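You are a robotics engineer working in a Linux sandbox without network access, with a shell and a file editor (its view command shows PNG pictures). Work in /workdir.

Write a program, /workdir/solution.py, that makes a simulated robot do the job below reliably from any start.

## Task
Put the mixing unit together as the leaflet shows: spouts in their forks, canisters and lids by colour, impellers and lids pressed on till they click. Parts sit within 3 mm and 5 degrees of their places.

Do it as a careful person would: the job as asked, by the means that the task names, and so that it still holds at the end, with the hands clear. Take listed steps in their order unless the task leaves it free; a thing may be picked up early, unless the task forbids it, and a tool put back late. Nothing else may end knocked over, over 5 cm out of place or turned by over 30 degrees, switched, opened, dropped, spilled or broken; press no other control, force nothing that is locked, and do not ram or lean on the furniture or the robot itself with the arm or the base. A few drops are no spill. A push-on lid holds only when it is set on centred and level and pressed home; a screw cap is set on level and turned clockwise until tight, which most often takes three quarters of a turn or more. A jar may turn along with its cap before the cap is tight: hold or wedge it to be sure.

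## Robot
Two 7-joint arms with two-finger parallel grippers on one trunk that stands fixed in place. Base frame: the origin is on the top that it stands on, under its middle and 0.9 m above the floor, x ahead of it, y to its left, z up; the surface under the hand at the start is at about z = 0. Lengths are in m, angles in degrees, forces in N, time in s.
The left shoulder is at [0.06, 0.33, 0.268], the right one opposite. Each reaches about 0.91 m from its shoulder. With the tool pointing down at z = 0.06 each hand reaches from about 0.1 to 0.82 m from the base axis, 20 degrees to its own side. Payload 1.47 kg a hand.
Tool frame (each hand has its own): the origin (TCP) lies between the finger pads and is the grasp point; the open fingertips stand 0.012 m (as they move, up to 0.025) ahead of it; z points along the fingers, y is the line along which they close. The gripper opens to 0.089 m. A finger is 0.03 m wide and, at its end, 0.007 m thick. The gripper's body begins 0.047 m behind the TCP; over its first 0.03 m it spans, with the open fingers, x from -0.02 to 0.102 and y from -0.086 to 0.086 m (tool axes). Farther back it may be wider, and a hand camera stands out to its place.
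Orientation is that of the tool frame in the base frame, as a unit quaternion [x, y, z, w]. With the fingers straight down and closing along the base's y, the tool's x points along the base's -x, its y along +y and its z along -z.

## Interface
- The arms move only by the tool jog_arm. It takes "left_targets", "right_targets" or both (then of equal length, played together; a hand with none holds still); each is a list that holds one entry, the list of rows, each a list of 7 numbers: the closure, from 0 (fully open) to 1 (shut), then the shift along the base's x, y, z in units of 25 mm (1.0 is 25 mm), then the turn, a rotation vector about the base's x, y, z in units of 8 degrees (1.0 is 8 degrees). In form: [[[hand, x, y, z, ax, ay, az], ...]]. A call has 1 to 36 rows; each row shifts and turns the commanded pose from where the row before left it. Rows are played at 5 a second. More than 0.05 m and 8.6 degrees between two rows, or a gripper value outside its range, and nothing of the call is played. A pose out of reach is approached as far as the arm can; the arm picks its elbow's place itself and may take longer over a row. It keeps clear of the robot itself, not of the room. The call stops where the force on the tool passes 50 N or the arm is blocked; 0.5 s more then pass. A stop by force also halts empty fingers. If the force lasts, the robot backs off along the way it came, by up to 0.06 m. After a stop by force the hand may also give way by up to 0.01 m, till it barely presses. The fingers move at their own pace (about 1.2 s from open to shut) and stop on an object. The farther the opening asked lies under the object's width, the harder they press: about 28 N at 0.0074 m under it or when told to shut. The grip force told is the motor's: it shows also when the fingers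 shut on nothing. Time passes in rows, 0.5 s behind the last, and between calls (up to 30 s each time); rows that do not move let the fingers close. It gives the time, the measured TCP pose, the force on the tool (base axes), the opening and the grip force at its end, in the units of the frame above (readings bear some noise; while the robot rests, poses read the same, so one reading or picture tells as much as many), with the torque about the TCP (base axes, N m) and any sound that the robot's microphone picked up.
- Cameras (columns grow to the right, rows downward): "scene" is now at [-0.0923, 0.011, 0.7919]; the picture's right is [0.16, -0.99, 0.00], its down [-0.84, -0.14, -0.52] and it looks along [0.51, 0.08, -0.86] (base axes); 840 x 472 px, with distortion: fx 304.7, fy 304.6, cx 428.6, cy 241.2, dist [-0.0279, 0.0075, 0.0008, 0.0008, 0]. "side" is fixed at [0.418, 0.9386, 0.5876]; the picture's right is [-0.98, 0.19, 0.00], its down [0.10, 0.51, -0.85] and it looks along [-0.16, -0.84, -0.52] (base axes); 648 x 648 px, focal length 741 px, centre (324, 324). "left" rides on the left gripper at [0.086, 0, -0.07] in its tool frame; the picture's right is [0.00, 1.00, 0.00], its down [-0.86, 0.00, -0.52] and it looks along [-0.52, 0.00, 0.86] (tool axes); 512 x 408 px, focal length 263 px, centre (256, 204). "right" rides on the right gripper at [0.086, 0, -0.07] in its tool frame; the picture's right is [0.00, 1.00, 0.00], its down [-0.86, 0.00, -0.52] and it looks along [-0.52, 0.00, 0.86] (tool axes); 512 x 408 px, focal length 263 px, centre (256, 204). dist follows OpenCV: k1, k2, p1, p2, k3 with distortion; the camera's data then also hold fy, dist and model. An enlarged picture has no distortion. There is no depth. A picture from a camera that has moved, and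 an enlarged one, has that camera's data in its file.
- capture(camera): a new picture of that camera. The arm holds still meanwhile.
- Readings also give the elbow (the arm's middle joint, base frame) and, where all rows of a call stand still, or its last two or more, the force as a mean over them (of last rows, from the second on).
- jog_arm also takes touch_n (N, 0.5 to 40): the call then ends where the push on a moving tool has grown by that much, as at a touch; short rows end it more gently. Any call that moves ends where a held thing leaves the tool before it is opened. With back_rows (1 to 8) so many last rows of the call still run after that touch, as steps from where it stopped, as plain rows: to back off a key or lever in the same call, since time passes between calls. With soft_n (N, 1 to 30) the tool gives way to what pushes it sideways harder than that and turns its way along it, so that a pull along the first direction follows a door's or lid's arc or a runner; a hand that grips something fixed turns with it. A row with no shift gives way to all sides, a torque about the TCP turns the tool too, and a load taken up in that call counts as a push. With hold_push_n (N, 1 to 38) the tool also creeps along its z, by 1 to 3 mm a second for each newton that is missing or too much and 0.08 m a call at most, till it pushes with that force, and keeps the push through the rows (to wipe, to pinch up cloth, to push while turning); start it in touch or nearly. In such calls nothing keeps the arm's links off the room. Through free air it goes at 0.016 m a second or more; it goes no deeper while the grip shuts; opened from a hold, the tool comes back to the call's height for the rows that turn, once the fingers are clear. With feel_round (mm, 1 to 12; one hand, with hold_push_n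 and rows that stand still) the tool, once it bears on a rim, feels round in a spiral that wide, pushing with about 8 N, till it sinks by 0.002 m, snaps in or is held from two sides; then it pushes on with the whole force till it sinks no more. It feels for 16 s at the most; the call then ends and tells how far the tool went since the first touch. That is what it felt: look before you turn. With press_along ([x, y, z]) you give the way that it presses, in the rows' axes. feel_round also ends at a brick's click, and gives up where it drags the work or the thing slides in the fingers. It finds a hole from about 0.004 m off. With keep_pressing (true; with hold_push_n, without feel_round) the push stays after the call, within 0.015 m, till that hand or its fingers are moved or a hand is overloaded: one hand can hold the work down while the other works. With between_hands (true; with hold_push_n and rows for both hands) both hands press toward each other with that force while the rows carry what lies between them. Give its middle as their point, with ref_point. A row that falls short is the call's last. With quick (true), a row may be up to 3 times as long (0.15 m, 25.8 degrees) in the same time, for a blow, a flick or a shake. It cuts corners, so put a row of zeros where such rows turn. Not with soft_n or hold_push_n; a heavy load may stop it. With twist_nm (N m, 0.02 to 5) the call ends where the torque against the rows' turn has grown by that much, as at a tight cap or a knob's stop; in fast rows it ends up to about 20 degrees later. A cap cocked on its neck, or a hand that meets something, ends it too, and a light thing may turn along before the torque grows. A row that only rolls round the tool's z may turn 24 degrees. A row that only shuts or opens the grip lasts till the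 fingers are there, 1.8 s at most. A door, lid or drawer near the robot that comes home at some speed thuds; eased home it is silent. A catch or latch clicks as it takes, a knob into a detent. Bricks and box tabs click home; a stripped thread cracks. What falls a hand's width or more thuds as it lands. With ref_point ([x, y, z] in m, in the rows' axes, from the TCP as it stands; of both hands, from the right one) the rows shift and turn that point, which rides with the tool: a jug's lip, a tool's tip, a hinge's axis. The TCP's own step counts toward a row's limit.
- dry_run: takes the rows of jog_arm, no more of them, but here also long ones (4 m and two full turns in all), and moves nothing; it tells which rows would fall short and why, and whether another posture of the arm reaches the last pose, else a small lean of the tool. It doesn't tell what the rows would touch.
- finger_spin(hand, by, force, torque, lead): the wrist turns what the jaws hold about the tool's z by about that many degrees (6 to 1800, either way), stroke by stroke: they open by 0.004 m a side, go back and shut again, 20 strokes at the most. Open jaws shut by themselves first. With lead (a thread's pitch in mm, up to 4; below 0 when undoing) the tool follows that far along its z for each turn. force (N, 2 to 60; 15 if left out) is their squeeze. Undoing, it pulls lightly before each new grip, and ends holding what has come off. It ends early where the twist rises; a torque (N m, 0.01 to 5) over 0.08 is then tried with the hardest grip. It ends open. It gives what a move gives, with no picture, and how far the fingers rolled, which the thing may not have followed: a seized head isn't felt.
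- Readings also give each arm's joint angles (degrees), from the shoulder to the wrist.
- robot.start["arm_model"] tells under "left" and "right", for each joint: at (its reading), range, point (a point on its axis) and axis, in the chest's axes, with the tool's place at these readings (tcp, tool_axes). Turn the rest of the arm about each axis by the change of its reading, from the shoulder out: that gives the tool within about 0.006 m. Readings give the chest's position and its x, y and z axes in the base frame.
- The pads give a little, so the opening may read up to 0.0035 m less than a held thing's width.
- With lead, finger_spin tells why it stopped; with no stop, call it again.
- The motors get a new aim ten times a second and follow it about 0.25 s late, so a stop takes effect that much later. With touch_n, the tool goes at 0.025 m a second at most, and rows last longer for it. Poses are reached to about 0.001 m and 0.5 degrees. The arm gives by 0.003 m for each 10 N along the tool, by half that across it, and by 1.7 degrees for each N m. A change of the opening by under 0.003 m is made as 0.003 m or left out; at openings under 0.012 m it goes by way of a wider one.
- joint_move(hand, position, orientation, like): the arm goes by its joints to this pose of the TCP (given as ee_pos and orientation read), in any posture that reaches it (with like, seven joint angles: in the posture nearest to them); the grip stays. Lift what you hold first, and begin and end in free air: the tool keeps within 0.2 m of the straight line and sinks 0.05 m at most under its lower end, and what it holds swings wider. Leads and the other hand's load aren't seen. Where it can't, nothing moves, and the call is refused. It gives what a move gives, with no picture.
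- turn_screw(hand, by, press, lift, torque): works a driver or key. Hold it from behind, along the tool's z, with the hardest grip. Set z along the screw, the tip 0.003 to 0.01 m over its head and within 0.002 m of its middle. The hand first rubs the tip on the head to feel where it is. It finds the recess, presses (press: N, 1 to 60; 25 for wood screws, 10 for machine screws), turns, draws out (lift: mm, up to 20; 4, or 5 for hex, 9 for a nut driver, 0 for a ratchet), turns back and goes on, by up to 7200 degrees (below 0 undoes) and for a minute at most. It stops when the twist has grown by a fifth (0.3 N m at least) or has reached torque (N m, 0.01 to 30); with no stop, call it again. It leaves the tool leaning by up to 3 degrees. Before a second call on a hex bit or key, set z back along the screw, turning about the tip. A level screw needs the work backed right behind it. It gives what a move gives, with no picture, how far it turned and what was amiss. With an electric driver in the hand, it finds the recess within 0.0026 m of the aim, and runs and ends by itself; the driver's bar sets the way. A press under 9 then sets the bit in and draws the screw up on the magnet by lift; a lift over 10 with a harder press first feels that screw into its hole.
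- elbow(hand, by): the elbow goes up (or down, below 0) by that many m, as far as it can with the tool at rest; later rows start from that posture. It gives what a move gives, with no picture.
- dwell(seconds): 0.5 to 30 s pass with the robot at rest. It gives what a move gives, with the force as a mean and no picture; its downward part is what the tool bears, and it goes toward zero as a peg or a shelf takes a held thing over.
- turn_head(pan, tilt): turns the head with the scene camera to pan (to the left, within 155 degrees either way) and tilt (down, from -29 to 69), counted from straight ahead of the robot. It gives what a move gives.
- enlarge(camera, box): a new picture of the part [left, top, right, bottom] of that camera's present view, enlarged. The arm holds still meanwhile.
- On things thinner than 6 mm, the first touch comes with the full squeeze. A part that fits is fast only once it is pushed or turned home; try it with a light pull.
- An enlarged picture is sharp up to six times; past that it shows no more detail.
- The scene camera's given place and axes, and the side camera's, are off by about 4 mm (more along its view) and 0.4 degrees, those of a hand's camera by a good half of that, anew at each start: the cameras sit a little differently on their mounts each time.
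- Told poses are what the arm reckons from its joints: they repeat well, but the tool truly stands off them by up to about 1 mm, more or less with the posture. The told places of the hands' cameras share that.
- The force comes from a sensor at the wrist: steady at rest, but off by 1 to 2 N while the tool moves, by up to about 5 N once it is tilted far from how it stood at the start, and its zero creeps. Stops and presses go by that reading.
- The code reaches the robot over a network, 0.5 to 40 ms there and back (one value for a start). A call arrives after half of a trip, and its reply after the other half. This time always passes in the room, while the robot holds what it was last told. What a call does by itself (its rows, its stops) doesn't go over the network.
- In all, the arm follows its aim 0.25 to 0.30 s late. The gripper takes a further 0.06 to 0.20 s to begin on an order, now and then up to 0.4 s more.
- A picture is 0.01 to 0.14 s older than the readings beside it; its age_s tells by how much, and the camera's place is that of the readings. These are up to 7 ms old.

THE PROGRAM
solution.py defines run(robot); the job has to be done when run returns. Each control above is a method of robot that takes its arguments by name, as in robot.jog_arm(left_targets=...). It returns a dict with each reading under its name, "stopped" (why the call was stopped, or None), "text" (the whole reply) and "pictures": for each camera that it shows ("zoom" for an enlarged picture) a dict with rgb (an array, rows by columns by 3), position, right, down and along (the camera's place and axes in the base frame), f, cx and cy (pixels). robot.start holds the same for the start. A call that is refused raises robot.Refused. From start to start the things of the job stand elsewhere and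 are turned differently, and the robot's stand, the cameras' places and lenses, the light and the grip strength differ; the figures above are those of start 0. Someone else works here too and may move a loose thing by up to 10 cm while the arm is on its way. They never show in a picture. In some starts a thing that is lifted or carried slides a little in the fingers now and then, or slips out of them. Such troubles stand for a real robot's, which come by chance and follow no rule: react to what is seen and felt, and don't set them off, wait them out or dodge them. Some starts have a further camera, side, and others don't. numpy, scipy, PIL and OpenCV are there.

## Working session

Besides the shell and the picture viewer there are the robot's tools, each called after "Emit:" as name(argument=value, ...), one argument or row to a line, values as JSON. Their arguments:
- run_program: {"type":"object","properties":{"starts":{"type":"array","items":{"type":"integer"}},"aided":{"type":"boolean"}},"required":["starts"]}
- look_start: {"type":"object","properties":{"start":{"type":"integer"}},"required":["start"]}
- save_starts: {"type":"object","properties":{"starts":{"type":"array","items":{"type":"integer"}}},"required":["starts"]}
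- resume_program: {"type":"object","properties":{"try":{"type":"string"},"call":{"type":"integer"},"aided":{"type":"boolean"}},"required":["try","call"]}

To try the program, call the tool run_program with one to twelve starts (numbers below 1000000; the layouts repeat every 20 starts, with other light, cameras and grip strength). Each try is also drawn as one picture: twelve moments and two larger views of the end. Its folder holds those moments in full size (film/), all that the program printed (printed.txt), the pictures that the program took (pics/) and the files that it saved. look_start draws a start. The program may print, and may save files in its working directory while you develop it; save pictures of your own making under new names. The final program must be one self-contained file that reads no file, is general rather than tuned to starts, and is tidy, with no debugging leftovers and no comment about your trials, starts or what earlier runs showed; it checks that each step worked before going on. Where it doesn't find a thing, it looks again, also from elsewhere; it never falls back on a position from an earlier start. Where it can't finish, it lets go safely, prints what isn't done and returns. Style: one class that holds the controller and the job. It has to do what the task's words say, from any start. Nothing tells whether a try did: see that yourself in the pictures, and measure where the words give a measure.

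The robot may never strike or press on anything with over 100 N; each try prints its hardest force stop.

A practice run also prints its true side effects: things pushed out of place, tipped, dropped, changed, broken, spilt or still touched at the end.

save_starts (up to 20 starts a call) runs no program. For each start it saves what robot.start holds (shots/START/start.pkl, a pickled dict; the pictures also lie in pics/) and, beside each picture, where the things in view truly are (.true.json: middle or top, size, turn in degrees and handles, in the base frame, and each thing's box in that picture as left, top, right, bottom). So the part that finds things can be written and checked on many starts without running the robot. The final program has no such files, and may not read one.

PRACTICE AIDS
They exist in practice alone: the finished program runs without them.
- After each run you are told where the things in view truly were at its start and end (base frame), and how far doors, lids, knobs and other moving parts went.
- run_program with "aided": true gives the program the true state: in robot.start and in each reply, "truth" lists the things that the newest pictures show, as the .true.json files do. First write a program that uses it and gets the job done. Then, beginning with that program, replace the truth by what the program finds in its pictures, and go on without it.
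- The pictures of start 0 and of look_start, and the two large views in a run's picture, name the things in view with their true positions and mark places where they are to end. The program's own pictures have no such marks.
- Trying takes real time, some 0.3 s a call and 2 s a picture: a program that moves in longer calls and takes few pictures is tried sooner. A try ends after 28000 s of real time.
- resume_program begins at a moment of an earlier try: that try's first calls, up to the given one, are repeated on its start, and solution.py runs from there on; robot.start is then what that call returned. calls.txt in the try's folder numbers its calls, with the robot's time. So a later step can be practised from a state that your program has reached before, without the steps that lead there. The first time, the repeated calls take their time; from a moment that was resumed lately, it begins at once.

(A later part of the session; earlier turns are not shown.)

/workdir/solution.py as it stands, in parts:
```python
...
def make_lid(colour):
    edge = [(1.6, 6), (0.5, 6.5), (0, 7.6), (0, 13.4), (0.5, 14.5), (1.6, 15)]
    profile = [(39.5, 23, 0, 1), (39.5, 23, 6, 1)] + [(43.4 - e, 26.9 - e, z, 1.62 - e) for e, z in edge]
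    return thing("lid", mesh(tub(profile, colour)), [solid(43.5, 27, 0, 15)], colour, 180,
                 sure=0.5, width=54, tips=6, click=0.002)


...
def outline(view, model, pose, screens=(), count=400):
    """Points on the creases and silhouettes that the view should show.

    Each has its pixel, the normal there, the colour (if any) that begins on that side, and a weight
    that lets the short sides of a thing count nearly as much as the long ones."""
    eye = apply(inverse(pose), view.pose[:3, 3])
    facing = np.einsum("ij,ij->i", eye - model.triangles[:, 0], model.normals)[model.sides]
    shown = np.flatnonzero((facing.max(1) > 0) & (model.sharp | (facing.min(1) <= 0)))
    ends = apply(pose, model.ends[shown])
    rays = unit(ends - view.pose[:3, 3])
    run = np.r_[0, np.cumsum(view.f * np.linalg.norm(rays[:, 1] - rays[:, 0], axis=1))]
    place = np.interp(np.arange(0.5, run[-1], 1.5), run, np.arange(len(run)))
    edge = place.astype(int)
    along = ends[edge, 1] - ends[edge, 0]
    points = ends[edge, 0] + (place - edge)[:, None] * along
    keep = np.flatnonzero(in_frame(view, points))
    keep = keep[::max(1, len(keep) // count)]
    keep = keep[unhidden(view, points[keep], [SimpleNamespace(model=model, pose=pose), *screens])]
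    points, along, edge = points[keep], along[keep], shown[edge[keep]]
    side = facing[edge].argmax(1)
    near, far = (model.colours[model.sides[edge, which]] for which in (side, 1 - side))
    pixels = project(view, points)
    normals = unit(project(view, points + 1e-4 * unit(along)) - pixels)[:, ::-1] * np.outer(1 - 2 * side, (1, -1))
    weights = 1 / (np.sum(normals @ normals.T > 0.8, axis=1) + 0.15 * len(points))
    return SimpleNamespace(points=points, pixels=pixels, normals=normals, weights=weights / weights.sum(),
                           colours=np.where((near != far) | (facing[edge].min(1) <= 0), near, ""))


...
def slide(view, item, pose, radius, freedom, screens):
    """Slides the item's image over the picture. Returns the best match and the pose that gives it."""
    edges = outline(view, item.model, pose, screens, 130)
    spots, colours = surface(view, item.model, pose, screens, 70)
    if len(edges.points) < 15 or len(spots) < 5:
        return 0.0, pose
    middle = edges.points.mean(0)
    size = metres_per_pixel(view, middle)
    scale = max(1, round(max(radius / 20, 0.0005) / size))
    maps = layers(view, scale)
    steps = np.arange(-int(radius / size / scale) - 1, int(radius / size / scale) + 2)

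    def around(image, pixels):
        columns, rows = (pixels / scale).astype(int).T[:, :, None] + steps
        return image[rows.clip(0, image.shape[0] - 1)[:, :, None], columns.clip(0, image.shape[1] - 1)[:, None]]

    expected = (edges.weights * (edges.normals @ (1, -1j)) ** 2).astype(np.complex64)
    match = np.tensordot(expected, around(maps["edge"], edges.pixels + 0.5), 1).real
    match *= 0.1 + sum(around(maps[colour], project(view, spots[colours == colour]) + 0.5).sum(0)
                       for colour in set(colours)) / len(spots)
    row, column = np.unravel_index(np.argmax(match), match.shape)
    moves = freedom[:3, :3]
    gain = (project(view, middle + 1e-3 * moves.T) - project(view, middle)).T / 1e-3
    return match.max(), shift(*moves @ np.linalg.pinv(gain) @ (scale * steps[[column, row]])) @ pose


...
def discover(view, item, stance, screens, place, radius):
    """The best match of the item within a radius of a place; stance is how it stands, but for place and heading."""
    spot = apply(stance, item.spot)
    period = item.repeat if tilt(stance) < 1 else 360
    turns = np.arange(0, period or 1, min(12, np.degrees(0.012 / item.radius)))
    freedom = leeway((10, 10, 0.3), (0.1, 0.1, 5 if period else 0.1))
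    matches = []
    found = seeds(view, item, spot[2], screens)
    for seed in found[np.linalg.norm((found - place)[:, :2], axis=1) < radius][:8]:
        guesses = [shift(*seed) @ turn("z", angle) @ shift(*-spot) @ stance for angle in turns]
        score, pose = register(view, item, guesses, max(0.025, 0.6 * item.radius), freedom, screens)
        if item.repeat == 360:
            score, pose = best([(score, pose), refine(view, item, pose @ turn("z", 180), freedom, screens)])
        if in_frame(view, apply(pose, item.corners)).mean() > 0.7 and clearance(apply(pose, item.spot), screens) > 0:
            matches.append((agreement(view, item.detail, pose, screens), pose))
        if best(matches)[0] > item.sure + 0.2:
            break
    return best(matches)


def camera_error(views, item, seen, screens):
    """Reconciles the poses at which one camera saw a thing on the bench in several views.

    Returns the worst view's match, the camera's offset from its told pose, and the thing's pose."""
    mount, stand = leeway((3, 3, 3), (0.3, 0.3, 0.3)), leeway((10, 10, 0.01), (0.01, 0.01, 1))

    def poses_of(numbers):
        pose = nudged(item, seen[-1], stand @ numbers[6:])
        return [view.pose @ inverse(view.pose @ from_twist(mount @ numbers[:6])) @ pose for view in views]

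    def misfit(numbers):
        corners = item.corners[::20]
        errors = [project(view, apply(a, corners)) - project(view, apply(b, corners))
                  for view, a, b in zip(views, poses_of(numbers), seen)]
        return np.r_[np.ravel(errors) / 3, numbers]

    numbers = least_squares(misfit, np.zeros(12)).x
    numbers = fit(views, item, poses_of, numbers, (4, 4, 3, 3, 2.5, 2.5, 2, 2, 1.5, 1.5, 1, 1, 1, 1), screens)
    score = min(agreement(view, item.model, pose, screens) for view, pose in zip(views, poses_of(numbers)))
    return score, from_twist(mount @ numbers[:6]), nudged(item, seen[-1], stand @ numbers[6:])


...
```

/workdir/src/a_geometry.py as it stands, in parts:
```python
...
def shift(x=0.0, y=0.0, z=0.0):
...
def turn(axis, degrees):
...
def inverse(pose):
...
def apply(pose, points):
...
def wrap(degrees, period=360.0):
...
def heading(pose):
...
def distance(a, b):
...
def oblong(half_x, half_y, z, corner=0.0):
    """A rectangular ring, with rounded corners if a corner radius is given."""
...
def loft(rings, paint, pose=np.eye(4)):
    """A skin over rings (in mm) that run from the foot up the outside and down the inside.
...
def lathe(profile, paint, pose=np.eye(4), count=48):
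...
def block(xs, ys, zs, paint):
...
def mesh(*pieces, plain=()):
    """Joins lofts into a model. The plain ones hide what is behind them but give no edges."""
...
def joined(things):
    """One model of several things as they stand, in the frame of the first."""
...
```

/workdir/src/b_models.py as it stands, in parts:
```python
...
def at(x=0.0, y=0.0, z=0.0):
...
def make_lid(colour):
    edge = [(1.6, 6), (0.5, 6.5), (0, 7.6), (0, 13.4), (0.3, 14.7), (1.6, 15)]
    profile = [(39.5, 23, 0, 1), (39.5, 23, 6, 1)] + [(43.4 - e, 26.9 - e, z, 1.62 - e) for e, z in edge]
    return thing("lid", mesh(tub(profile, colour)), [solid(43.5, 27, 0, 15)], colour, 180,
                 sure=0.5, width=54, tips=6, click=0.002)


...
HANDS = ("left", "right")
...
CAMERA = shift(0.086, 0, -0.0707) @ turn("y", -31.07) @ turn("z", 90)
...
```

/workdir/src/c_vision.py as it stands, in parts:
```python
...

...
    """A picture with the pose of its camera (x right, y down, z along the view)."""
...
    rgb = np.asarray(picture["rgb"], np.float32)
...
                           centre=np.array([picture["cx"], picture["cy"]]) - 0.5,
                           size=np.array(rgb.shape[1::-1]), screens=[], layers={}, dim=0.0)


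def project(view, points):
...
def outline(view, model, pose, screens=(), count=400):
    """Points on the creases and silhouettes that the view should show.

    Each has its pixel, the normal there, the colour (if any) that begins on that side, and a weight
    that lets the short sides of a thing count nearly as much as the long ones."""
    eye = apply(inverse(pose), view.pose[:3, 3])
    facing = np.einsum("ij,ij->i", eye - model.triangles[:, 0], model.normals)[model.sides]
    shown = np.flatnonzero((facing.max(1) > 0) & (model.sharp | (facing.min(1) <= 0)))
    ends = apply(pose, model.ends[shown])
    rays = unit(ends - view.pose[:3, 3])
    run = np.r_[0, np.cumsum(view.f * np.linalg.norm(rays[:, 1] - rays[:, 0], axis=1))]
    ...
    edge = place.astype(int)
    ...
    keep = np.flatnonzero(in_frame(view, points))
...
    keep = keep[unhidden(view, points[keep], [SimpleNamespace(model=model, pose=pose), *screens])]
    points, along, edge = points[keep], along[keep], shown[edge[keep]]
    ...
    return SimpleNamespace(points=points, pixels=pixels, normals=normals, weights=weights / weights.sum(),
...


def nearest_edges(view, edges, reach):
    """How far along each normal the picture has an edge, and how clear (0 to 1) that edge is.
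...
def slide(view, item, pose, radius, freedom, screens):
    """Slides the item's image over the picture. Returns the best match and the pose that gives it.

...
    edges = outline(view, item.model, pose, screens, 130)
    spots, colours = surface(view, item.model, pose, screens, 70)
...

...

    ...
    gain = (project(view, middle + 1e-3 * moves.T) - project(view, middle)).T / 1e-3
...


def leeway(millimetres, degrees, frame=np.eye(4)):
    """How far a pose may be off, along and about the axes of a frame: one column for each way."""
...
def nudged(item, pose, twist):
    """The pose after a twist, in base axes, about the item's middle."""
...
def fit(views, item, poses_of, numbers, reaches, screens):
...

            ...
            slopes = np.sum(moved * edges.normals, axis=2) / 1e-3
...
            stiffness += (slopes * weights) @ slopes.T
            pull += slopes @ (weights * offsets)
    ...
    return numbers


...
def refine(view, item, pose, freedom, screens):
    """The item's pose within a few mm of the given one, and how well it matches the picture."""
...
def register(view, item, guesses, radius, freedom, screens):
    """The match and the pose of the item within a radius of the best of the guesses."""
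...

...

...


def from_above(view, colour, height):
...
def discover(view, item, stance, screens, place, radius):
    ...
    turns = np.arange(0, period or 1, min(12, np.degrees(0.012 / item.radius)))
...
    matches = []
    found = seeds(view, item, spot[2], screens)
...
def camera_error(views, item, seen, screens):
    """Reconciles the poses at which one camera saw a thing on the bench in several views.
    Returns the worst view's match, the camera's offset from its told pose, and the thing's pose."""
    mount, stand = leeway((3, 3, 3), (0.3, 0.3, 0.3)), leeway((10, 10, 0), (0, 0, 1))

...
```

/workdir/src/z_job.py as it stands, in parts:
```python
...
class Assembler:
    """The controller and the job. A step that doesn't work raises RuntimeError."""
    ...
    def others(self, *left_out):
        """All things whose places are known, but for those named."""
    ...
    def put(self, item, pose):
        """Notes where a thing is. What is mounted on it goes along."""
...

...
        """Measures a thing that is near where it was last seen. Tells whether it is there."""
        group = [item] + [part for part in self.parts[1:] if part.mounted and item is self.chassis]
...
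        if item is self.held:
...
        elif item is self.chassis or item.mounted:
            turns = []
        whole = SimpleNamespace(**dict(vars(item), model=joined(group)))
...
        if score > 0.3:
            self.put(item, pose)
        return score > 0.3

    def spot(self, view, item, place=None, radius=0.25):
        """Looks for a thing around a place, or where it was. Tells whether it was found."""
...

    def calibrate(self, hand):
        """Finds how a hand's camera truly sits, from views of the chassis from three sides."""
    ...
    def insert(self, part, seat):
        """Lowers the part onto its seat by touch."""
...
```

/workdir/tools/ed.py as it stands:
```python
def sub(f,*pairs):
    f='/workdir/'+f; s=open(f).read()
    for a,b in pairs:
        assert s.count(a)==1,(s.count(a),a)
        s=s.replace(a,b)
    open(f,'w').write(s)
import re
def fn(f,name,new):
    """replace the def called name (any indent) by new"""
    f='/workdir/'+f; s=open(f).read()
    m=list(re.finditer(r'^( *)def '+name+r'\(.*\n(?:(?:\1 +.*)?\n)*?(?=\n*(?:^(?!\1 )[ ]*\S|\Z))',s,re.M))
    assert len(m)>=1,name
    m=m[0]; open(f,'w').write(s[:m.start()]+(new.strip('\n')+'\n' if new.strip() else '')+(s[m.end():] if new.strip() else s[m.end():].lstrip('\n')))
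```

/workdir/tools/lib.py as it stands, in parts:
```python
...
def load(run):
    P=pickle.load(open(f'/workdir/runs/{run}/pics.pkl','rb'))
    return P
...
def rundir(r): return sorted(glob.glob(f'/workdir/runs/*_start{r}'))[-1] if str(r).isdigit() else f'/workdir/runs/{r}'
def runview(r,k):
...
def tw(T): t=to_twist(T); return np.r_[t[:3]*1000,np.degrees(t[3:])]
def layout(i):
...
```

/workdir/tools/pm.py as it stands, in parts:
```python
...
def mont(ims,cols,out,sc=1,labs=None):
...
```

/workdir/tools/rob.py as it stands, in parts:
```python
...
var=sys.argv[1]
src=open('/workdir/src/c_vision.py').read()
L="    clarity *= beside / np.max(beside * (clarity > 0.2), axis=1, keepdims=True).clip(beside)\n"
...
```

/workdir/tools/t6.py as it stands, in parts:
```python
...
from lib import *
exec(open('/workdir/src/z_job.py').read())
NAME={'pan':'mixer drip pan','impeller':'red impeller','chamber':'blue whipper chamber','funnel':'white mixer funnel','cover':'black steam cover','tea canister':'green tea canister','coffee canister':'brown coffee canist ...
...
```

View /workdir/tmp/m.png

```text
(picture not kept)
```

```bash
cd /workdir
python - <<'E'
import sys; sys.path.insert(0,'tools')
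from ed import *
sub('src/b_models.py',('(0, 13.4), (0.5, 14.5), (1.6, 15)]','(0, 13.4), (0.3, 14.7), (1.6, 15)]'))
sub('src/c_vision.py',
('''    keep = keep[::max(1, len(keep) // count)]
''','''    stride = max(1, len(keep) // count)
    keep = keep[::stride]
'''),
('''                           colours=np.where((near != far) | (facing[edge].min(1) <= 0), near, ""))
''','''                           colours=np.where((near != far) | (facing[edge].min(1) <= 0), near, ""),
                           length=stride * len(points))
'''),
('''    return match.max(), shift(*moves @ np.linalg.pinv(gain) @ (scale * steps[[column, row]])) @ pose
''','''    move = moves @ np.linalg.pinv(gain) @ (scale * steps[[column, row]])
    return match.max() * edges.length ** 0.3, shift(*move) @ pose
'''),
('''    """Slides the item's image over the picture. Returns the best match and the pose that gives it."""
''','''    """Slides the item's image over the picture. Returns the best match and the pose that gives it.

    A pose that shows more of the item counts for more, so that no spout is taken to be hidden."""
'''),
('''            weights = clarity / (1 + (offsets / width) ** 2) ** 2 / width ** 2
''','''            weights = clarity / (1 + (offsets / width) ** 2) ** 2 / width ** 2 * min(1, 80 / len(offsets))
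'''),
('''    freedom = leeway((10, 10, 0.3), (0.1, 0.1, 5 if period else 0.1))
''','''    freedom = leeway((10, 10, 0), (0, 0, 5 * bool(period)))
'''),
('leeway((10, 10, 0.01), (0.01, 0.01, 1))','leeway((10, 10, 0), (0, 0, 1))'),
)
fn('src/c_vision.py','follow','''
def follow(view, item, radius, still, moved, turns, screens):
    """The match and the pose of an item that has a leeway, still, about where it is thought to be.

    If it matches clearly better within a radius or after one of the turns, it is taken to have moved."""
    near = refine(view, item, item.pose, still, screens)
    guesses = [nudged(item, item.pose, np.r_[0, 0, 0, np.radians(swing)]) for swing in turns]
    far = register(view, item, [item.pose, *guesses], radius, moved, screens)
    return far if far[0] > near[0] + 0.06 + 8 * distance(near[1], far[1]) else near
''')
fn('src/c_vision.py','make_view','''
def make_view(picture, pose=None):
    """A picture with the pose of its camera (x right, y down, z along the view)."""
    if pose is None:
        pose = shift(*picture["position"])
        pose[:3, :3] = np.column_stack([picture["right"], picture["down"], picture["along"]])
    rgb = np.asarray(picture["rgb"], np.float32)
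    return SimpleNamespace(rgb=cv2.GaussianBlur(rgb, (0, 0), 0.7), pose=pose, f=picture["f"],
                           centre=np.array([picture["cx"], picture["cy"]]) - 0.5,
                           size=np.array(rgb.shape[1::-1]), screens=[], layers={}, dim=0.0)
''')
fn('src/z_job.py','track','''
    def track(self, view, item, radius=0.011):
        """Measures a thing that is near where it was last seen. Tells whether it is there."""
        group = [item] + [part for part in self.parts[1:] if part.mounted and item is self.chassis]
        spin = 3 * bool(item.repeat)
        still = moved = leeway((5, 5, 0), (0, 0, spin))
        turns = [angle * item.pose[:3, 2] for angle in range(10, item.repeat, 10)]
        if item is self.held:
            tool, spin = self.tool(), spin * (item.kind == "chamber")
            still, moved = leeway((1, 1, 0), (0, 0, spin), tool), leeway((4, 0.3, 4), (0.3, 3, spin), tool)
            turns = [angle * tool[:3, 1] for angle in range(-60, 61, 10)] + turns * bool(spin)
        elif item is self.chassis or item.mounted:
            turns = []
        whole = SimpleNamespace(**dict(vars(item), model=joined(group)))
        score, pose = follow(view, whole, radius, still, moved, turns, self.others(*group))
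        if score > 0.3:
            self.put(item, pose)
        return score > 0.3
''')
E
cat > tools/replay.py <<'E'
# replay.py [a=>b ...] runs... : re-run calibration + tracking on recorded pictures, errors against the true layout
import os
from lib import *
src=''.join(open(f).read() for f in sorted(glob.glob('/workdir/src/*.py')))
for sub in sys.argv[1:]:
    if '=>' in sub: a,b=sub.split('=>'); assert a in src,a; src=src.replace(a,b)
exec(src)
_f=follow; last={}
def follow(view,item,radius,still,*a):
    r=_f(view,item,radius,still,*a); last.update(s=r[0],p=r[1]); return r
R={}; V=os.environ.get('V'); K=os.environ.get('KIND','')
def note(key,e,r,k): 
    R.setdefault(key,[]).append((e,last['s'],f'{r.split("start")[-1]}:{k}'))
    if V: print(key,r,k,e.round(1),f"{last['s']:.2f}")
for r in [a for a in sys.argv[1:] if '=>' not in a]:
    n=int(r.split('start')[-1]); P=pickle.load(open(rundir(r)+'/pics.pkl','rb')); L=layout(n%20); tr=[t for t in L if t.kind=='chassis'][0].pose
    A=Assembler(SimpleNamespace(start=pickle.load(open(f'/workdir/shots/{n%20}/start.pkl','rb')))); by={t.name:t for t in [A.chassis,A.leaflet,*A.parts]}
    def view(k):
        v,T,m=runview(r,k); v.pose=m['tool']@CAMERA@A.correction[m['cam']]; A.hand=m['cam']; A.tool=lambda h=None:m['tool']; return v,m
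    cf=f'/workdir/tmp/cal_{os.path.basename(rundir(r))}.pkl'
    if os.path.exists(cf) and not os.environ.get('CAL'): A.correction,A.chassis.pose=pickle.load(open(cf,'rb'))
    else:
      for h in HANDS:
        vs=[];S=[]
        for k in [k for k,m in enumerate(P) if m['step'].startswith('calibrate') and m['cam']==h][-3:]:
            v,m=view(k); A.chassis.pose=tr@at(3,-3); A.track(v,A.chassis,0.025); vs.append(v); S.append(A.chassis.pose); note('cal view',tw(inverse(tr)@last['p'])/10,r,k)
        s,A.correction[h],A.chassis.pose=camera_error(vs,A.chassis,S,[A.base]); last['s']=s; note('cal',tw(inverse(tr)@A.chassis.pose),r,h[0])
      pickle.dump((A.correction,A.chassis.pose),open(cf,'wb'))
    true=None; done=set(); ch=A.chassis.pose
    for k,m in enumerate(P):
        st,_,name=m['step'].partition(' ')
        if st not in('plan','take','bring') or K not in name: continue
        v,m=view(k); part=by[name]; A.held=None; A.chassis.pose=ch
        for q in A.parts:
            q.mounted=A.parts.index(q)<A.parts.index(part) if False else [x.name for x in A.parts].index(q.name)<[x.name for x in A.parts].index(name)
            q.pose=q.below.pose@q.seat if q.mounted else (m['things'].get(q.name) if q is not part else part.pose)
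        F=turn('z',heading(m['tool']))[:3,:3]
        def err(p,t,rep): return np.r_[F.T@(p-t)[:3,3]*1000,np.degrees(np.arccos(min(1,p[:3,2]@t[:3,2]))),wrap(heading(p)-heading(t),rep) if rep else 0]
        if st!='bring' and not m['held']:
            c=[t for t in L if t.kind==part.kind and distance(t.pose,m['things'][name])<0.012]; true=c[0].pose if c and id(c[0]) not in done else None
            if true is None: continue
            done.add(id(c[0])); p=m['things'][name]; part.pose=shift(p[0,3],p[1,3],0.004)@turn('z',heading(p))
            A.track(v,part); note(part.kind+' hover',err(last['p'],true,part.repeat),r,k); nb=0
        elif true is None: continue
        elif st!='bring':
            v.dim=0.7; A.track(v,part,0.004); e=err(last['p'],true,part.repeat); A.hold=hold0=inverse(m['tool'])@part.pose; e[1]=hold0[1,3]*1000; note(part.kind+' grip',e,r,k)
        elif nb<2:
            nb+=1; A.held=part; part.pose=m['tool']@A.hold; A.track(v,part); note(part.kind+' held',err(last['p'],m['tool']@hold0,part.repeat),r,k)
            t=part.below.pose; A.track(v,part.below,0.005); note(part.kind+' sup',err(last['p'],t,part.below.repeat),r,k)
for key,E in sorted(R.items()):
    e=np.array([x[0] for x in E]); s=np.array([x[1] for x in E])
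    print(f'{key:15s} n{len(e):3d} med',np.median(e[:,:2],0).round(1),'sd',e[:,:2].std(0).round(1),f's {np.median(s):.2f} min {s.min():.2f}@{E[s.argmin()][2]}',*[f'{x[2]}{x[0].round(1).tolist()}'.replace(' ','') for x in E if np.linalg.norm(x[0][:3])>float(os.environ.get('TH',1.8)) or np.abs(x[0][3:]).max()>2.5][:5])
E
cd tools; export OMP_NUM_THREADS=1; time (python replay.py 40 41 44 46 47 > ../tmp/a.txt 2>&1 & python replay.py 48 50 51 53 59 > ../tmp/b.txt 2>&1; wait); cat ../tmp/[ab].txt
```

```text
cal             n 10 med [ 0.  -0.1] sd [0.3 0.3] s 0.50 min 0.41@40:r
cal view        n 30 med [ 0. -0.] sd [0.2 0.2] s 0.51 min 0.28@47:5
canister grip   n  2 med [-1.7 -0.1] sd [0.4 0. ] s 0.39 min 0.39@44:56 44:61[-2.1,-0.1,0.0,0.0,-0.1]
canister held   n  4 med [0.7 0. ] sd [0.1 0.1] s 0.70 min 0.64@44:57
canister hover  n  2 med [-1.   0.5] sd [0.5 0.3] s 0.76 min 0.69@44:55
canister sup    n  4 med [-0.5  0.7] sd [0.3 0.5] s 0.41 min 0.35@44:58
chamber grip    n  5 med [-1.3 -0.1] sd [0.6 0.6] s 0.37 min 0.23@41:31 41:31[-0.5,1.3,-0.0,0.0,-161.6] 46:44[-2.3,0.0,-0.0,0.0,0.9]
chamber held    n 10 med [1.9 0.1] sd [1.9 0.4] s 0.54 min 0.25@46:45 41:27[2.2,-0.1,1.9,0.5,0.3] 41:28[2.1,-0.1,1.9,0.5,0.2] 41:32[3.8,1.1,2.1,0.6,-9.7] 41:33[-2.7,0.8,12.9,31.7,-9.8] 44:27[1.7,-0.1,1.2,0.8,0.2]
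chamber hover   n  5 med [-0.8 -0.3] sd [0.8 0.5] s 0.62 min 0.28@41:30 41:30[0.5,-0.7,0.0,0.0,-161.8] 46:43[-1.9,-0.4,-0.0,0.0,0.4]
chamber sup     n 10 med [-0.  -0.3] sd [0.3 0.5] s 0.55 min 0.49@44:28
cover grip      n  2 med [-0.9  0.2] sd [0.1 0.5] s 0.28 min 0.25@44:46
cover held      n  4 med [0.8 0.4] sd [0.2 0.5] s 0.71 min 0.64@44:52 44:47[0.6,0.9,1.5,0.2,0.0] 44:48[0.7,1.0,1.5,0.2,0.0]
cover hover     n  2 med [-0.4  0.3] sd [0.  0.1] s 0.61 min 0.53@44:45
cover sup       n  4 med [-1.2  0.7] sd [0.3 0.4] s 0.61 min 0.53@44:53 44:48[-1.6,1.0,0.0,0.0,0.0]
funnel grip     n  2 med [-1.3  0.1] sd [0.1 0.2] s 0.33 min 0.29@44:41
funnel held     n  4 med [1.2 0.3] sd [0.7 0.1] s 0.88 min 0.85@44:43 44:37[1.9,0.4,2.1,0.4,0.0] 44:38[1.9,0.4,2.1,0.4,0.0] 44:42[0.5,0.3,2.0,0.4,0.0] 44:43[0.5,0.2,2.0,0.4,0.0]
funnel hover    n  2 med [-0.   0.4] sd [0.  0.1] s 0.45 min 0.41@44:35
funnel sup      n  4 med [-0.8  0.3] sd [0.1 0.5] s 0.79 min 0.71@44:38
impeller grip   n  8 med [-1.3 -0.3] sd [0.3 0.3] s 0.59 min 0.45@46:18 46:18[-1.8,-0.7,0.0,0.0,0.0]
impeller held   n 14 med [ 0.1 -0.1] sd [0.7 0.1] s 0.54 min 0.40@41:23 46:19[1.5,-0.3,1.7,0.7,0.0] 46:20[1.1,-0.3,1.8,0.7,0.0] 47:24[2.0,-0.2,-0.9,9.7,0.0] 47:25[1.9,-0.1,-0.7,9.7,0.0]
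impeller hover  n  8 med [-0.6  0.2] sd [0.3 0.3] s 0.71 min 0.57@41:20
impeller sup    n 14 med [-0.   0.4] sd [0.4 0.5] s 0.56 min 0.34@46:20
lid grip        n  2 med [-0.7 -0.1] sd [0.3 0. ] s 0.54 min 0.40@44:66
lid held        n  4 med [0.2 0.1] sd [0.2 0.1] s 0.72 min 0.59@44:73
lid hover       n  2 med [-0.5  0.4] sd [0.4 0.3] s 0.81 min 0.75@44:65
lid sup         n  4 med [-0.7  0.4] sd [0.2 0.4] s 0.75 min 0.59@44:73
pan grip        n  5 med [-0.7 -0.3] sd [0.7 0.3] s 0.58 min 0.31@44:11
pan held        n  8 med [ 0.3 -0. ] sd [0.5 0.1] s 0.74 min 0.48@44:12
pan hover       n  5 med [-0.3 -0.1] sd [0.3 0.5] s 0.71 min 0.59@44:10
pan sup         n  8 med [-0.4  0.8] sd [0.6 0.4] s 0.57 min 0.35@44:13 47:15[-1.7,0.7,0.0,0.0,0.1]
cal             n 10 med [ 0.1 -0. ] sd [0.4 0.2] s 0.48 min 0.44@59:l
cal view        n 30 med [ 0. -0.] sd [0.2 0.2] s 0.56 min 0.38@53:6
canister grip   n  6 med [-1.9  0.5] sd [0.4 0.2] s 0.37 min 0.34@48:56 48:61[-2.1,0.6,0.0,0.0,0.3] 51:56[-2.0,0.4,0.0,0.0,-0.1] 51:61[-2.3,0.6,0.0,0.0,-0.3] 53:63[-1.9,0.1,0.0,0.0,-0.3] 53:68[-1.8,0.5,0.0,0.0,-0.2]
canister held   n 12 med [1.  0.1] sd [0.2 0.3] s 0.70 min 0.65@53:65 51:57[1.3,0.3,1.8,0.2,0.0] 51:58[1.3,0.4,1.8,0.2,0.0] 51:62[1.3,0.7,1.8,0.2,0.0] 51:63[1.4,0.6,1.8,0.2,0.0]
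canister hover  n  6 med [-1.2 -0.2] sd [0.5 0.2] s 0.69 min 0.54@51:55
canister sup    n 12 med [-0.7  0.6] sd [0.5 0.7] s 0.49 min 0.39@51:63 48:63[-0.8,1.7,0.0,0.0,0.2] 51:58[-1.9,0.0,0.0,0.0,-0.1] 51:62[-1.2,1.4,0.0,0.0,0.2]
chamber grip    n  8 med [-2.1 -0.5] sd [0.5 0.3] s 0.43 min 0.30@50:27 48:26[-2.0,-0.7,0.0,0.0,-0.7] 50:27[-2.3,-0.5,0.0,0.0,0.4] 50:32[-2.7,-0.5,0.0,0.0,0.2] 51:31[-2.1,-0.6,0.0,0.0,-0.5] 53:33[-2.6,0.0,0.0,0.0,-0.2]
chamber held    n 16 med [ 2.1 -0.1] sd [0.5 0.1] s 0.60 min 0.46@48:28 48:27[1.0,-0.1,1.7,1.8,-9.1] 48:28[0.9,-0.1,1.7,1.8,-8.2] 48:32[2.0,-0.1,1.6,0.6,0.1] 48:33[1.9,-0.0,1.6,0.6,0.3] 50:28[1.9,-0.2,1.6,0.4,-0.4]
chamber hover   n  8 med [-1.   0.1] sd [0.3 0.5] s 0.69 min 0.56@51:25
chamber sup     n 16 med [-0.1 -0.4] sd [0.7 0.8] s 0.54 min 0.28@51:33
cover grip      n  7 med [-1.8 -0.3] sd [0.8 0.3] s 0.40 min 0.25@51:51 48:46[-2.1,0.3,0.0,0.0,0.0] 50:47[-2.0,-0.3,0.0,0.0,0.0] 53:53[-1.8,-0.3,0.0,0.0,0.0] 53:58[-1.8,-0.3,0.0,0.0,0.0]
cover held      n 14 med [ 0.8 -0. ] sd [0.7 0.2] s 0.67 min 0.43@50:48 50:48[-1.5,-0.8,5.9,1.5,0.0] 50:49[1.2,-0.1,8.3,0.1,0.0] 51:53[0.8,-0.4,1.8,0.2,0.0]
cover hover     n  7 med [-0.5  0.1] sd [0.5 0.2] s 0.70 min 0.38@48:45
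cover sup       n 14 med [-1.2 -0.1] sd [0.9 0.9] s 0.49 min 0.38@48:47 50:48[-2.4,1.8,0.0,0.0,0.0] 50:49[-2.7,2.1,0.0,0.0,0.0]
funnel grip     n  8 med [-1.3 -0.2] sd [0.9 0.7] s 0.29 min 0.23@51:36 50:37[-2.3,0.8,0.0,0.0,0.0] 50:42[-2.2,1.1,0.0,0.0,0.0] 53:43[-2.0,0.3,0.0,0.0,0.0]
funnel held     n 16 med [1.6 0.2] sd [0.6 0.6] s 0.80 min 0.30@51:42 48:37[1.7,-0.3,1.7,0.3,0.0] 48:38[1.7,-0.2,1.7,0.3,0.0] 48:42[1.8,-0.0,1.8,0.5,0.0] 48:43[1.8,-0.0,1.7,0.5,0.0] 50:38[0.6,0.9,2.3,0.6,0.0]
funnel hover    n  8 med [-0.3  0.3] sd [0.6 0.2] s 0.50 min 0.32@51:40
funnel sup      n 16 med [-0.9  0.3] sd [0.7 0.6] s 0.75 min 0.49@51:38 50:38[-1.9,0.7,0.0,0.0,-0.0] 50:39[-2.6,0.9,-0.0,0.0,-0.1] 50:43[-1.9,1.1,0.0,0.0,0.4] 50:44[-2.4,1.0,0.0,0.0,0.2]
impeller grip   n 10 med [-0.8 -0.4] sd [0.7 0.2] s 0.56 min 0.42@51:21 53:25[-2.6,-0.4,0.0,0.0,0.0]
impeller held   n 16 med [ 0.  -0.1] sd [0.7 0.2] s 0.59 min 0.43@50:19 59:18[2.6,0.1,1.1,6.3,0.0]
impeller hover  n 10 med [-0.3  0.3] sd [0.4 0.2] s 0.76 min 0.65@51:20
impeller sup    n 16 med [-0.1  0.2] sd [0.5 0.4] s 0.60 min 0.44@51:18
lid grip        n  6 med [-1.1 -0.2] sd [0.8 0.3] s 0.59 min 0.47@51:66 53:73[-2.0,-0.3,0.0,0.0,-0.5]
lid held        n 12 med [0.1 0. ] sd [0.4 0.2] s 0.63 min 0.46@51:72 53:80[1.2,-0.5,1.7,1.5,-0.0]
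lid hover       n  6 med [-0.5  0.1] sd [0.6 0.2] s 0.83 min 0.70@48:70
lid sup         n 12 med [-0.6 -0.6] sd [0.9 0.6] s 0.58 min 0.39@51:73 48:72[-1.7,-1.2,0.0,0.0,0.5] 48:73[-2.0,-1.4,0.0,0.0,0.2]
pan grip        n  5 med [-0.7  0.1] sd [0.4 0.3] s 0.55 min 0.39@50:12
pan held        n  8 med [0.3 0. ] sd [0.7 0.2] s 0.70 min 0.62@50:13 50:13[1.6,0.6,1.5,0.5,-0.0] 50:14[1.9,0.3,1.4,0.7,-0.0]
pan hover       n  5 med [-0.4  0.2] sd [0.6 0.3] s 0.74 min 0.66@51:10
pan sup         n  8 med [-0.7  0.4] sd [0.5 1.2] s 0.53 min 0.43@48:13 50:13[-1.2,2.7,0.0,0.0,0.1] 50:14[-0.6,2.2,0.0,0.0,0.1]
real	1m35.145s
user	2m27.461s
sys	0m0.769s
```

```bash
cd /workdir/tools; export OMP_NUM_THREADS=1; cat > t11.py <<'E'
# bundle: camera mount from part views with true xy, floor z free
from lib import *
for r in sys.argv[1:]:
    n=int(r); P=pickle.load(open(rundir(r)+'/pics.pkl','rb')); L=layout(n%20); C,chp=pickle.load(open(f'/workdir/tmp/cal_{os.path.basename(rundir(r))}.pkl','rb'))
    for h in HANDS:
        out=[]
        for k,m in enumerate(P):
            st,_,name=m['step'].partition(' ')
            if m['cam']!=h or st not in('plan','search'): continue
            v,T,m=runview(r,k); v.pose=m['tool']@CAMERA@C[h]
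            for nm,s,p in m['fits']:
                it=copy.copy(THINGS[nm])
                if it.kind not in('funnel','chamber','canister','cover') or s<0.5: continue
                p=shift(*p[:3,3])@turn('z',heading(p))
                for _ in range(2): s,p=refine(v,it,p,leeway((5,5,5),(0,0,3*bool(it.repeat))),[t for t in T.values() if t.name!=nm])
                out.append(('S' if st=='search' else 'G' if m['held'] else 'H',it.kind,p[2,3]*1000-4))
        print(r,h[0],tw(C[h]),*[f"{g}{kd[:3]} {np.mean([o[2] for o in out if o[:2]==(g,kd)]):.1f}" for kd in('chamber','funnel','cover','canister') for g in 'HG' if any(o[:2]==(g,kd) for o in out)])
E
python t11.py 41 44 46 48 > ../tmp/a.txt & python t11.py 50 51 53 > ../tmp/b.txt; wait; cat ../tmp/[ab].txt; python - <<'E'
from lib import *
D=np.array([tw(c) for f in glob.glob('/workdir/tmp/cal_021*.pkl') for c in pickle.load(open(f,'rb'))[0].values() if np.abs(c-np.eye(4)).max()>0]); print(D.mean(0),D.std(0))
E
```

```text
[ 0.6   0.97 -1.17  0.06  0.01 -0.01] [0.93 1.2  1.91 0.09 0.09 0.05]Traceback (most recent call last):
  File "/workdir/tools/t11.py", line 4, in <module>
    n=int(r); P=pickle.load(open(rundir(r)+'/pics.pkl','rb')); L=layout(n%20); C,chp=pickle.load(open(f'/workdir/tmp/cal_{os.path.basename(rundir(r))}.pkl','rb'))
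                                                                                                                          ^^
NameError: name 'os' is not defined. Did you forget to import 'os'?
Traceback (most recent call last):
  File "/workdir/tools/t11.py", line 4, in <module>
    n=int(r); P=pickle.load(open(rundir(r)+'/pics.pkl','rb')); L=layout(n%20); C,chp=pickle.load(open(f'/workdir/tmp/cal_{os.path.basename(rundir(r))}.pkl','rb'))
                                                                                                                          ^^
NameError: name 'os' is not defined. Did you forget to import 'os'?
```

```bash
cd /workdir/tools; sed -i '1s/.*/import pickle,sys,glob,json,time,os/' lib.py; export OMP_NUM_THREADS=1; python t11.py 41 44 46 48 > ../tmp/a.txt & python t11.py 50 51 53 > ../tmp/b.txt; wait; cat ../tmp/[ab].txt; python - <<'E'
import json,glob
for t in json.load(open(glob.glob('/workdir/shots/4/pics/*scene.true.json')[0]))['things'][:14]: print(t['name'],t['foot_top_z'],t.get('size'))
E
```

```text
41 l [-0.13  0.94 -1.29  0.1  -0.07 -0.06] Hcha 1.8 Gcha 1.7
41 r [ 0.19  3.47 -2.36  0.04 -0.02 -0.01]
44 l [ 1.77  2.18 -2.28  0.15 -0.   -0.08] Hcha 1.3 Gcha 1.0 Hcan 1.0 Gcan 1.3
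44 r [-0.63  2.29  1.91  0.06  0.12  0.09] Hcha 1.6 Gcha 1.9 Hfun 2.0 Gfun 2.0 Hcov 1.6 Gcov 1.6
46 l [ 0.24 -0.77 -5.8   0.23 -0.05 -0.06] Hcha 0.9 Gcha 0.8
46 r [-0.6  -0.11 -1.02 -0.02 -0.    0.02]
48 l [ 0.61  3.3  -0.59 -0.02  0.04  0.  ] Gcov 1.0 Hcan 1.3 Gcan 1.4
48 r [ 1.24 -0.08 -1.62  0.1   0.11  0.06] Hcha 1.3 Gcha 1.2 Hfun 1.6 Gfun 1.5 Hcov 1.1 Gcov 1.1
50 l [ 2.12 -0.42 -0.13 -0.05  0.11  0.02] Hcha 1.6 Gcha 1.8 Hfun 1.9 Gfun 1.9 Hcov 1.5 Gcov 1.4
50 r [ 0.05 -0.03  0.4  -0.02  0.1   0.06]
51 l [ 1.34  1.56  1.02 -0.1  -0.06 -0.05] Hcan 1.5 Gcan 1.8
51 r [ 1.83  1.25  0.69  0.    0.07 -0.01] Hcha 1.8 Gcha 1.6 Hfun 2.3 Gfun 2.4 Hcov 1.3 Gcov 1.6
53 l [-0.22 -0.6  -0.78  0.03 -0.17 -0.08] Hcha 1.2 Gcha 1.4 Hcan 1.1 Gcan 1.3
53 r [ 1.42 -0.31 -3.48  0.06  0.04 -0.  ] Hfun 1.5 Gfun 1.4 Hcov 0.9 Gcov 1.0
mixer chassis [0.0, 0.125] [0.196, 0.236, 0.125]
mixer drip pan [0.004, 0.024] [0.15, 0.048, 0.02]
blue whipper chamber [0.004, 0.046] [0.047, 0.088, 0.042]
white mixer funnel [0.004, 0.042] [0.056, 0.056, 0.038]
black steam cover [0.004, 0.02] [0.056, 0.056, 0.016]
green tea canister [0.004, 0.074] [0.052, 0.134, 0.07]
blue whipper chamber [0.004, 0.046] [0.047, 0.088, 0.042]
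white mixer funnel [0.004, 0.042] [0.056, 0.056, 0.038]
black steam cover [0.004, 0.02] [0.056, 0.056, 0.016]
brown coffee canister [0.004, 0.074] [0.052, 0.134, 0.07]
red impeller [0.004, 0.026] [0.031, 0.031, 0.022]
green canister lid [0.004, 0.019] [0.054, 0.087, 0.015]
red impeller [0.004, 0.026] [0.031, 0.031, 0.022]
brown canister lid [0.004, 0.019] [0.054, 0.087, 0.015]
```

```bash
cd /workdir/tools; export OMP_NUM_THREADS=1; cat > shape4.py <<'E'
from lib import *
Q=dict(px=118,py=98,pz=6.3,p0=3,fx=27.7,fy=78.7,f0=8,fk=11,ft=14.8,fc=88,ft1=1,ft3=3,mr=19,mk=45,mr2=17.2,mt=48,mc=18,my=50,m0=40,st=61,bx=46.6,by=29.7,b0=115,bk=120,bt=125.2,bc=-64,byc=50,b1=1,b3=3,gx=42.8,gy=25.3,gz=115.6,kc=50,kt=66)
def fen(hx,hy,foot,knee,top,i1,i3,paint,pose): return loft([oblong(hx-i,hy-i,z) for i,z in [(0,foot),(0,top),(i1,top),(i3,knee),(i3,foot)]],paint,pose)
def build(q):
    q=SimpleNamespace(**q)
    pieces=[block((-q.px,q.px),(-q.py,q.py),(q.p0,q.pz),""),fen(q.fx,q.fy,q.f0,q.fk,q.ft,q.ft1,q.ft3,"black",at(q.fc))]
    for s,colour in((-1,"green"),(1,"brown")):
        y=s*q.my; yb=s*q.byc
        pieces+=[lathe([(q.mr,q.m0),(q.mr,q.mk),(q.mr2,q.mt),(0,q.mt)],"white",at(q.mc,y),24),lathe([(2.95,q.mt),(2.95,q.st-2),(1.95,q.st),(0,q.st)],"",at(q.mc,y),12),
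          fen(q.bx,q.by,q.b0,q.bk,q.bt,q.b1,q.b3,colour,at(q.bc,yb)),block((q.bc-q.gx,q.bc+q.gx),(yb-q.gy,yb+q.gy),(q.gz-.6,q.gz),colour)]
        for side in(-1,1):
            top=np.array([0,1.4*side,0]); pieces.append(loft([oblong(4,2.4,40),oblong(4,2.4,59),oblong(4,1,q.kt)+top,oblong(0,0,q.kt)+top],"black",at(q.kc,y+8.15*side)))
    return mesh(*pieces,plain=[block((-114,-14),(-94,94),(6,min(q.b0,q.gz-.6)),""),block((-14,54),(-94,94),(6,q.m0),"black")])
V=[]
for r in (40,41,44,46,47,48,50,51,53,59):
    P=pickle.load(open(rundir(r)+'/pics.pkl','rb')); C,chp=pickle.load(open(f'/workdir/tmp/cal_{os.path.basename(rundir(r))}.pkl','rb'))
    for k,m in enumerate(P):
        if m['step'].startswith('calibrate') or ('bring' in m['step'] and ('impeller' in m['step'] or 'tea chamber' in m['step']) and m['f']<275):
            v,T,m=runview(r,k); v.pose=m['tool']@at(z=1.5)@CAMERA@C[m['cam']]; v.scr=[t for t in T.values() if t.name in(m['held'],'robot','pan')]; v.p=chp; V.append(v)
V=V[int(sys.argv[1])::2]; print(len(V)); q=dict(Q); it=copy.copy(THINGS['chassis']); names=list(Q)
for rnd,w in enumerate((3,2.5,2.5,2,2)):
    M=it.model=build(q); Ms=[build({**q,n:q[n]+0.02}) for n in names]; assert all(x.ends.shape==M.ends.shape for x in Ms),[n for n,x in zip(names,Ms) if x.ends.shape!=M.ends.shape]
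    D=np.array([x.ends-M.ends for x in Ms])/0.02; H=np.eye(len(Q))*30; g=30*np.array([Q[n]-q[n] for n in names]); S=[]
    for v in V:
        s,v.p=refine(v,it,v.p,leeway((2,2,0),(0,0,.5)),v.scr); S.append(s)
        e=outline(v,M,v.p,v.scr,800); off,cl=nearest_edges(v,e,w); loc=apply(inverse(v.p),e.points)
        a=M.ends[:,0]; d=M.ends[:,1]-a; t=(((loc[:,None]-a)*d).sum(2)/(d*d).sum(1)).clip(0,1); j=np.linalg.norm(a+t[...,None]*d-loc[:,None],axis=2).argmin(1); t=t[np.arange(len(j)),j][:,None]
        dl=D[:,j,0]*(1-t)+D[:,j,1]*t; J=((project(v,apply(v.p,loc+0.01*dl))-e.pixels)*e.normals).sum(2)/0.01
        W=cl/(1+(off/1.2)**2)**2; H+=(J*W)@J.T; g+=J@(W*off)
    for n,dq in zip(names,np.linalg.solve(H,g)): q[n]+=dq
    print(np.mean(S).round(3),end=' ')
print(*[f'{n}={q[n]:.1f}({q[n]-Q[n]:+.1f})' for n in names])
E
python shape4.py 0 > ../tmp/a.txt 2>&1 & python shape4.py 1 > ../tmp/b.txt 2>&1; wait; cat ../tmp/[ab].txt
```

```text
46
0.563 0.674 0.699 0.705 0.742 px=117.4(-0.6) py=97.3(-0.7) pz=6.7(+0.4) p0=3.1(+0.1) fx=27.3(-0.4) fy=78.4(-0.3) f0=8.0(-0.0) fk=11.0(-0.0) ft=13.9(-0.9) fc=87.8(-0.2) ft1=0.2(-0.8) ft3=2.2(-0.8) mr=19.0(+0.0) mk=45.0(+0.0) mr2=18.0(+0.8) mt=48.1(+0.1) mc=18.1(+0.1) my=50.1(+0.1) m0=40.0(-0.0) st=60.7(-0.3) bx=45.7(-0.9) by=29.4(-0.3) b0=115.0(-0.0) bk=119.6(-0.4) bt=124.1(-1.1) bc=-64.0(-0.0) byc=49.9(-0.1) b1=0.1(-0.9) b3=2.6(-0.4) gx=41.2(-1.6) gy=24.6(-0.7) gz=116.0(+0.4) kc=49.9(-0.1) kt=65.8(-0.2)
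46
0.566 0.652 0.686 0.691 0.725 px=117.4(-0.6) py=97.1(-0.9) pz=7.0(+0.7) p0=3.2(+0.2) fx=27.4(-0.3) fy=78.4(-0.3) f0=8.0(-0.0) fk=11.0(-0.0) ft=14.1(-0.7) fc=87.8(-0.2) ft1=0.2(-0.8) ft3=2.3(-0.7) mr=19.0(+0.0) mk=45.0(+0.0) mr2=18.0(+0.8) mt=48.4(+0.4) mc=18.1(+0.1) my=50.0(+0.0) m0=40.0(-0.0) st=60.8(-0.2) bx=45.7(-0.9) by=29.5(-0.2) b0=115.0(-0.0) bk=119.6(-0.4) bt=124.3(-0.9) bc=-64.0(-0.0) byc=50.0(-0.0) b1=0.1(-0.9) b3=2.8(-0.2) gx=41.3(-1.5) gy=24.9(-0.4) gz=115.9(+0.3) kc=50.0(-0.0) kt=65.9(-0.1)
```

```bash
cd /workdir/tools; python - <<'E'
from lib import *
ims=[]
for r,k,pt,w in (('020_start9',66,(-64,50,120),90),('020_start2',14,(-64,-40,120),90),('020_start2',61,(-64,50,120),90),(44,19,(80,-30,12),90),('003',0,0,0))[:4]:
    v,T,m=runview(r,k); u=project(v,apply(T['chassis'].pose,np.array(pt)/1000)).clip(w,v.size-w-1).astype(int)
    ims.append(cv2.resize((255*(v.rgb[u[1]-w:u[1]+w,u[0]-w:u[0]+w]/255)**0.7).astype(np.uint8),(480,480),interpolation=cv2.INTER_CUBIC))
mont(ims[:3],3,'/workdir/tmp/m.png',1,['']*3)
E
```

```text
(no output)
```

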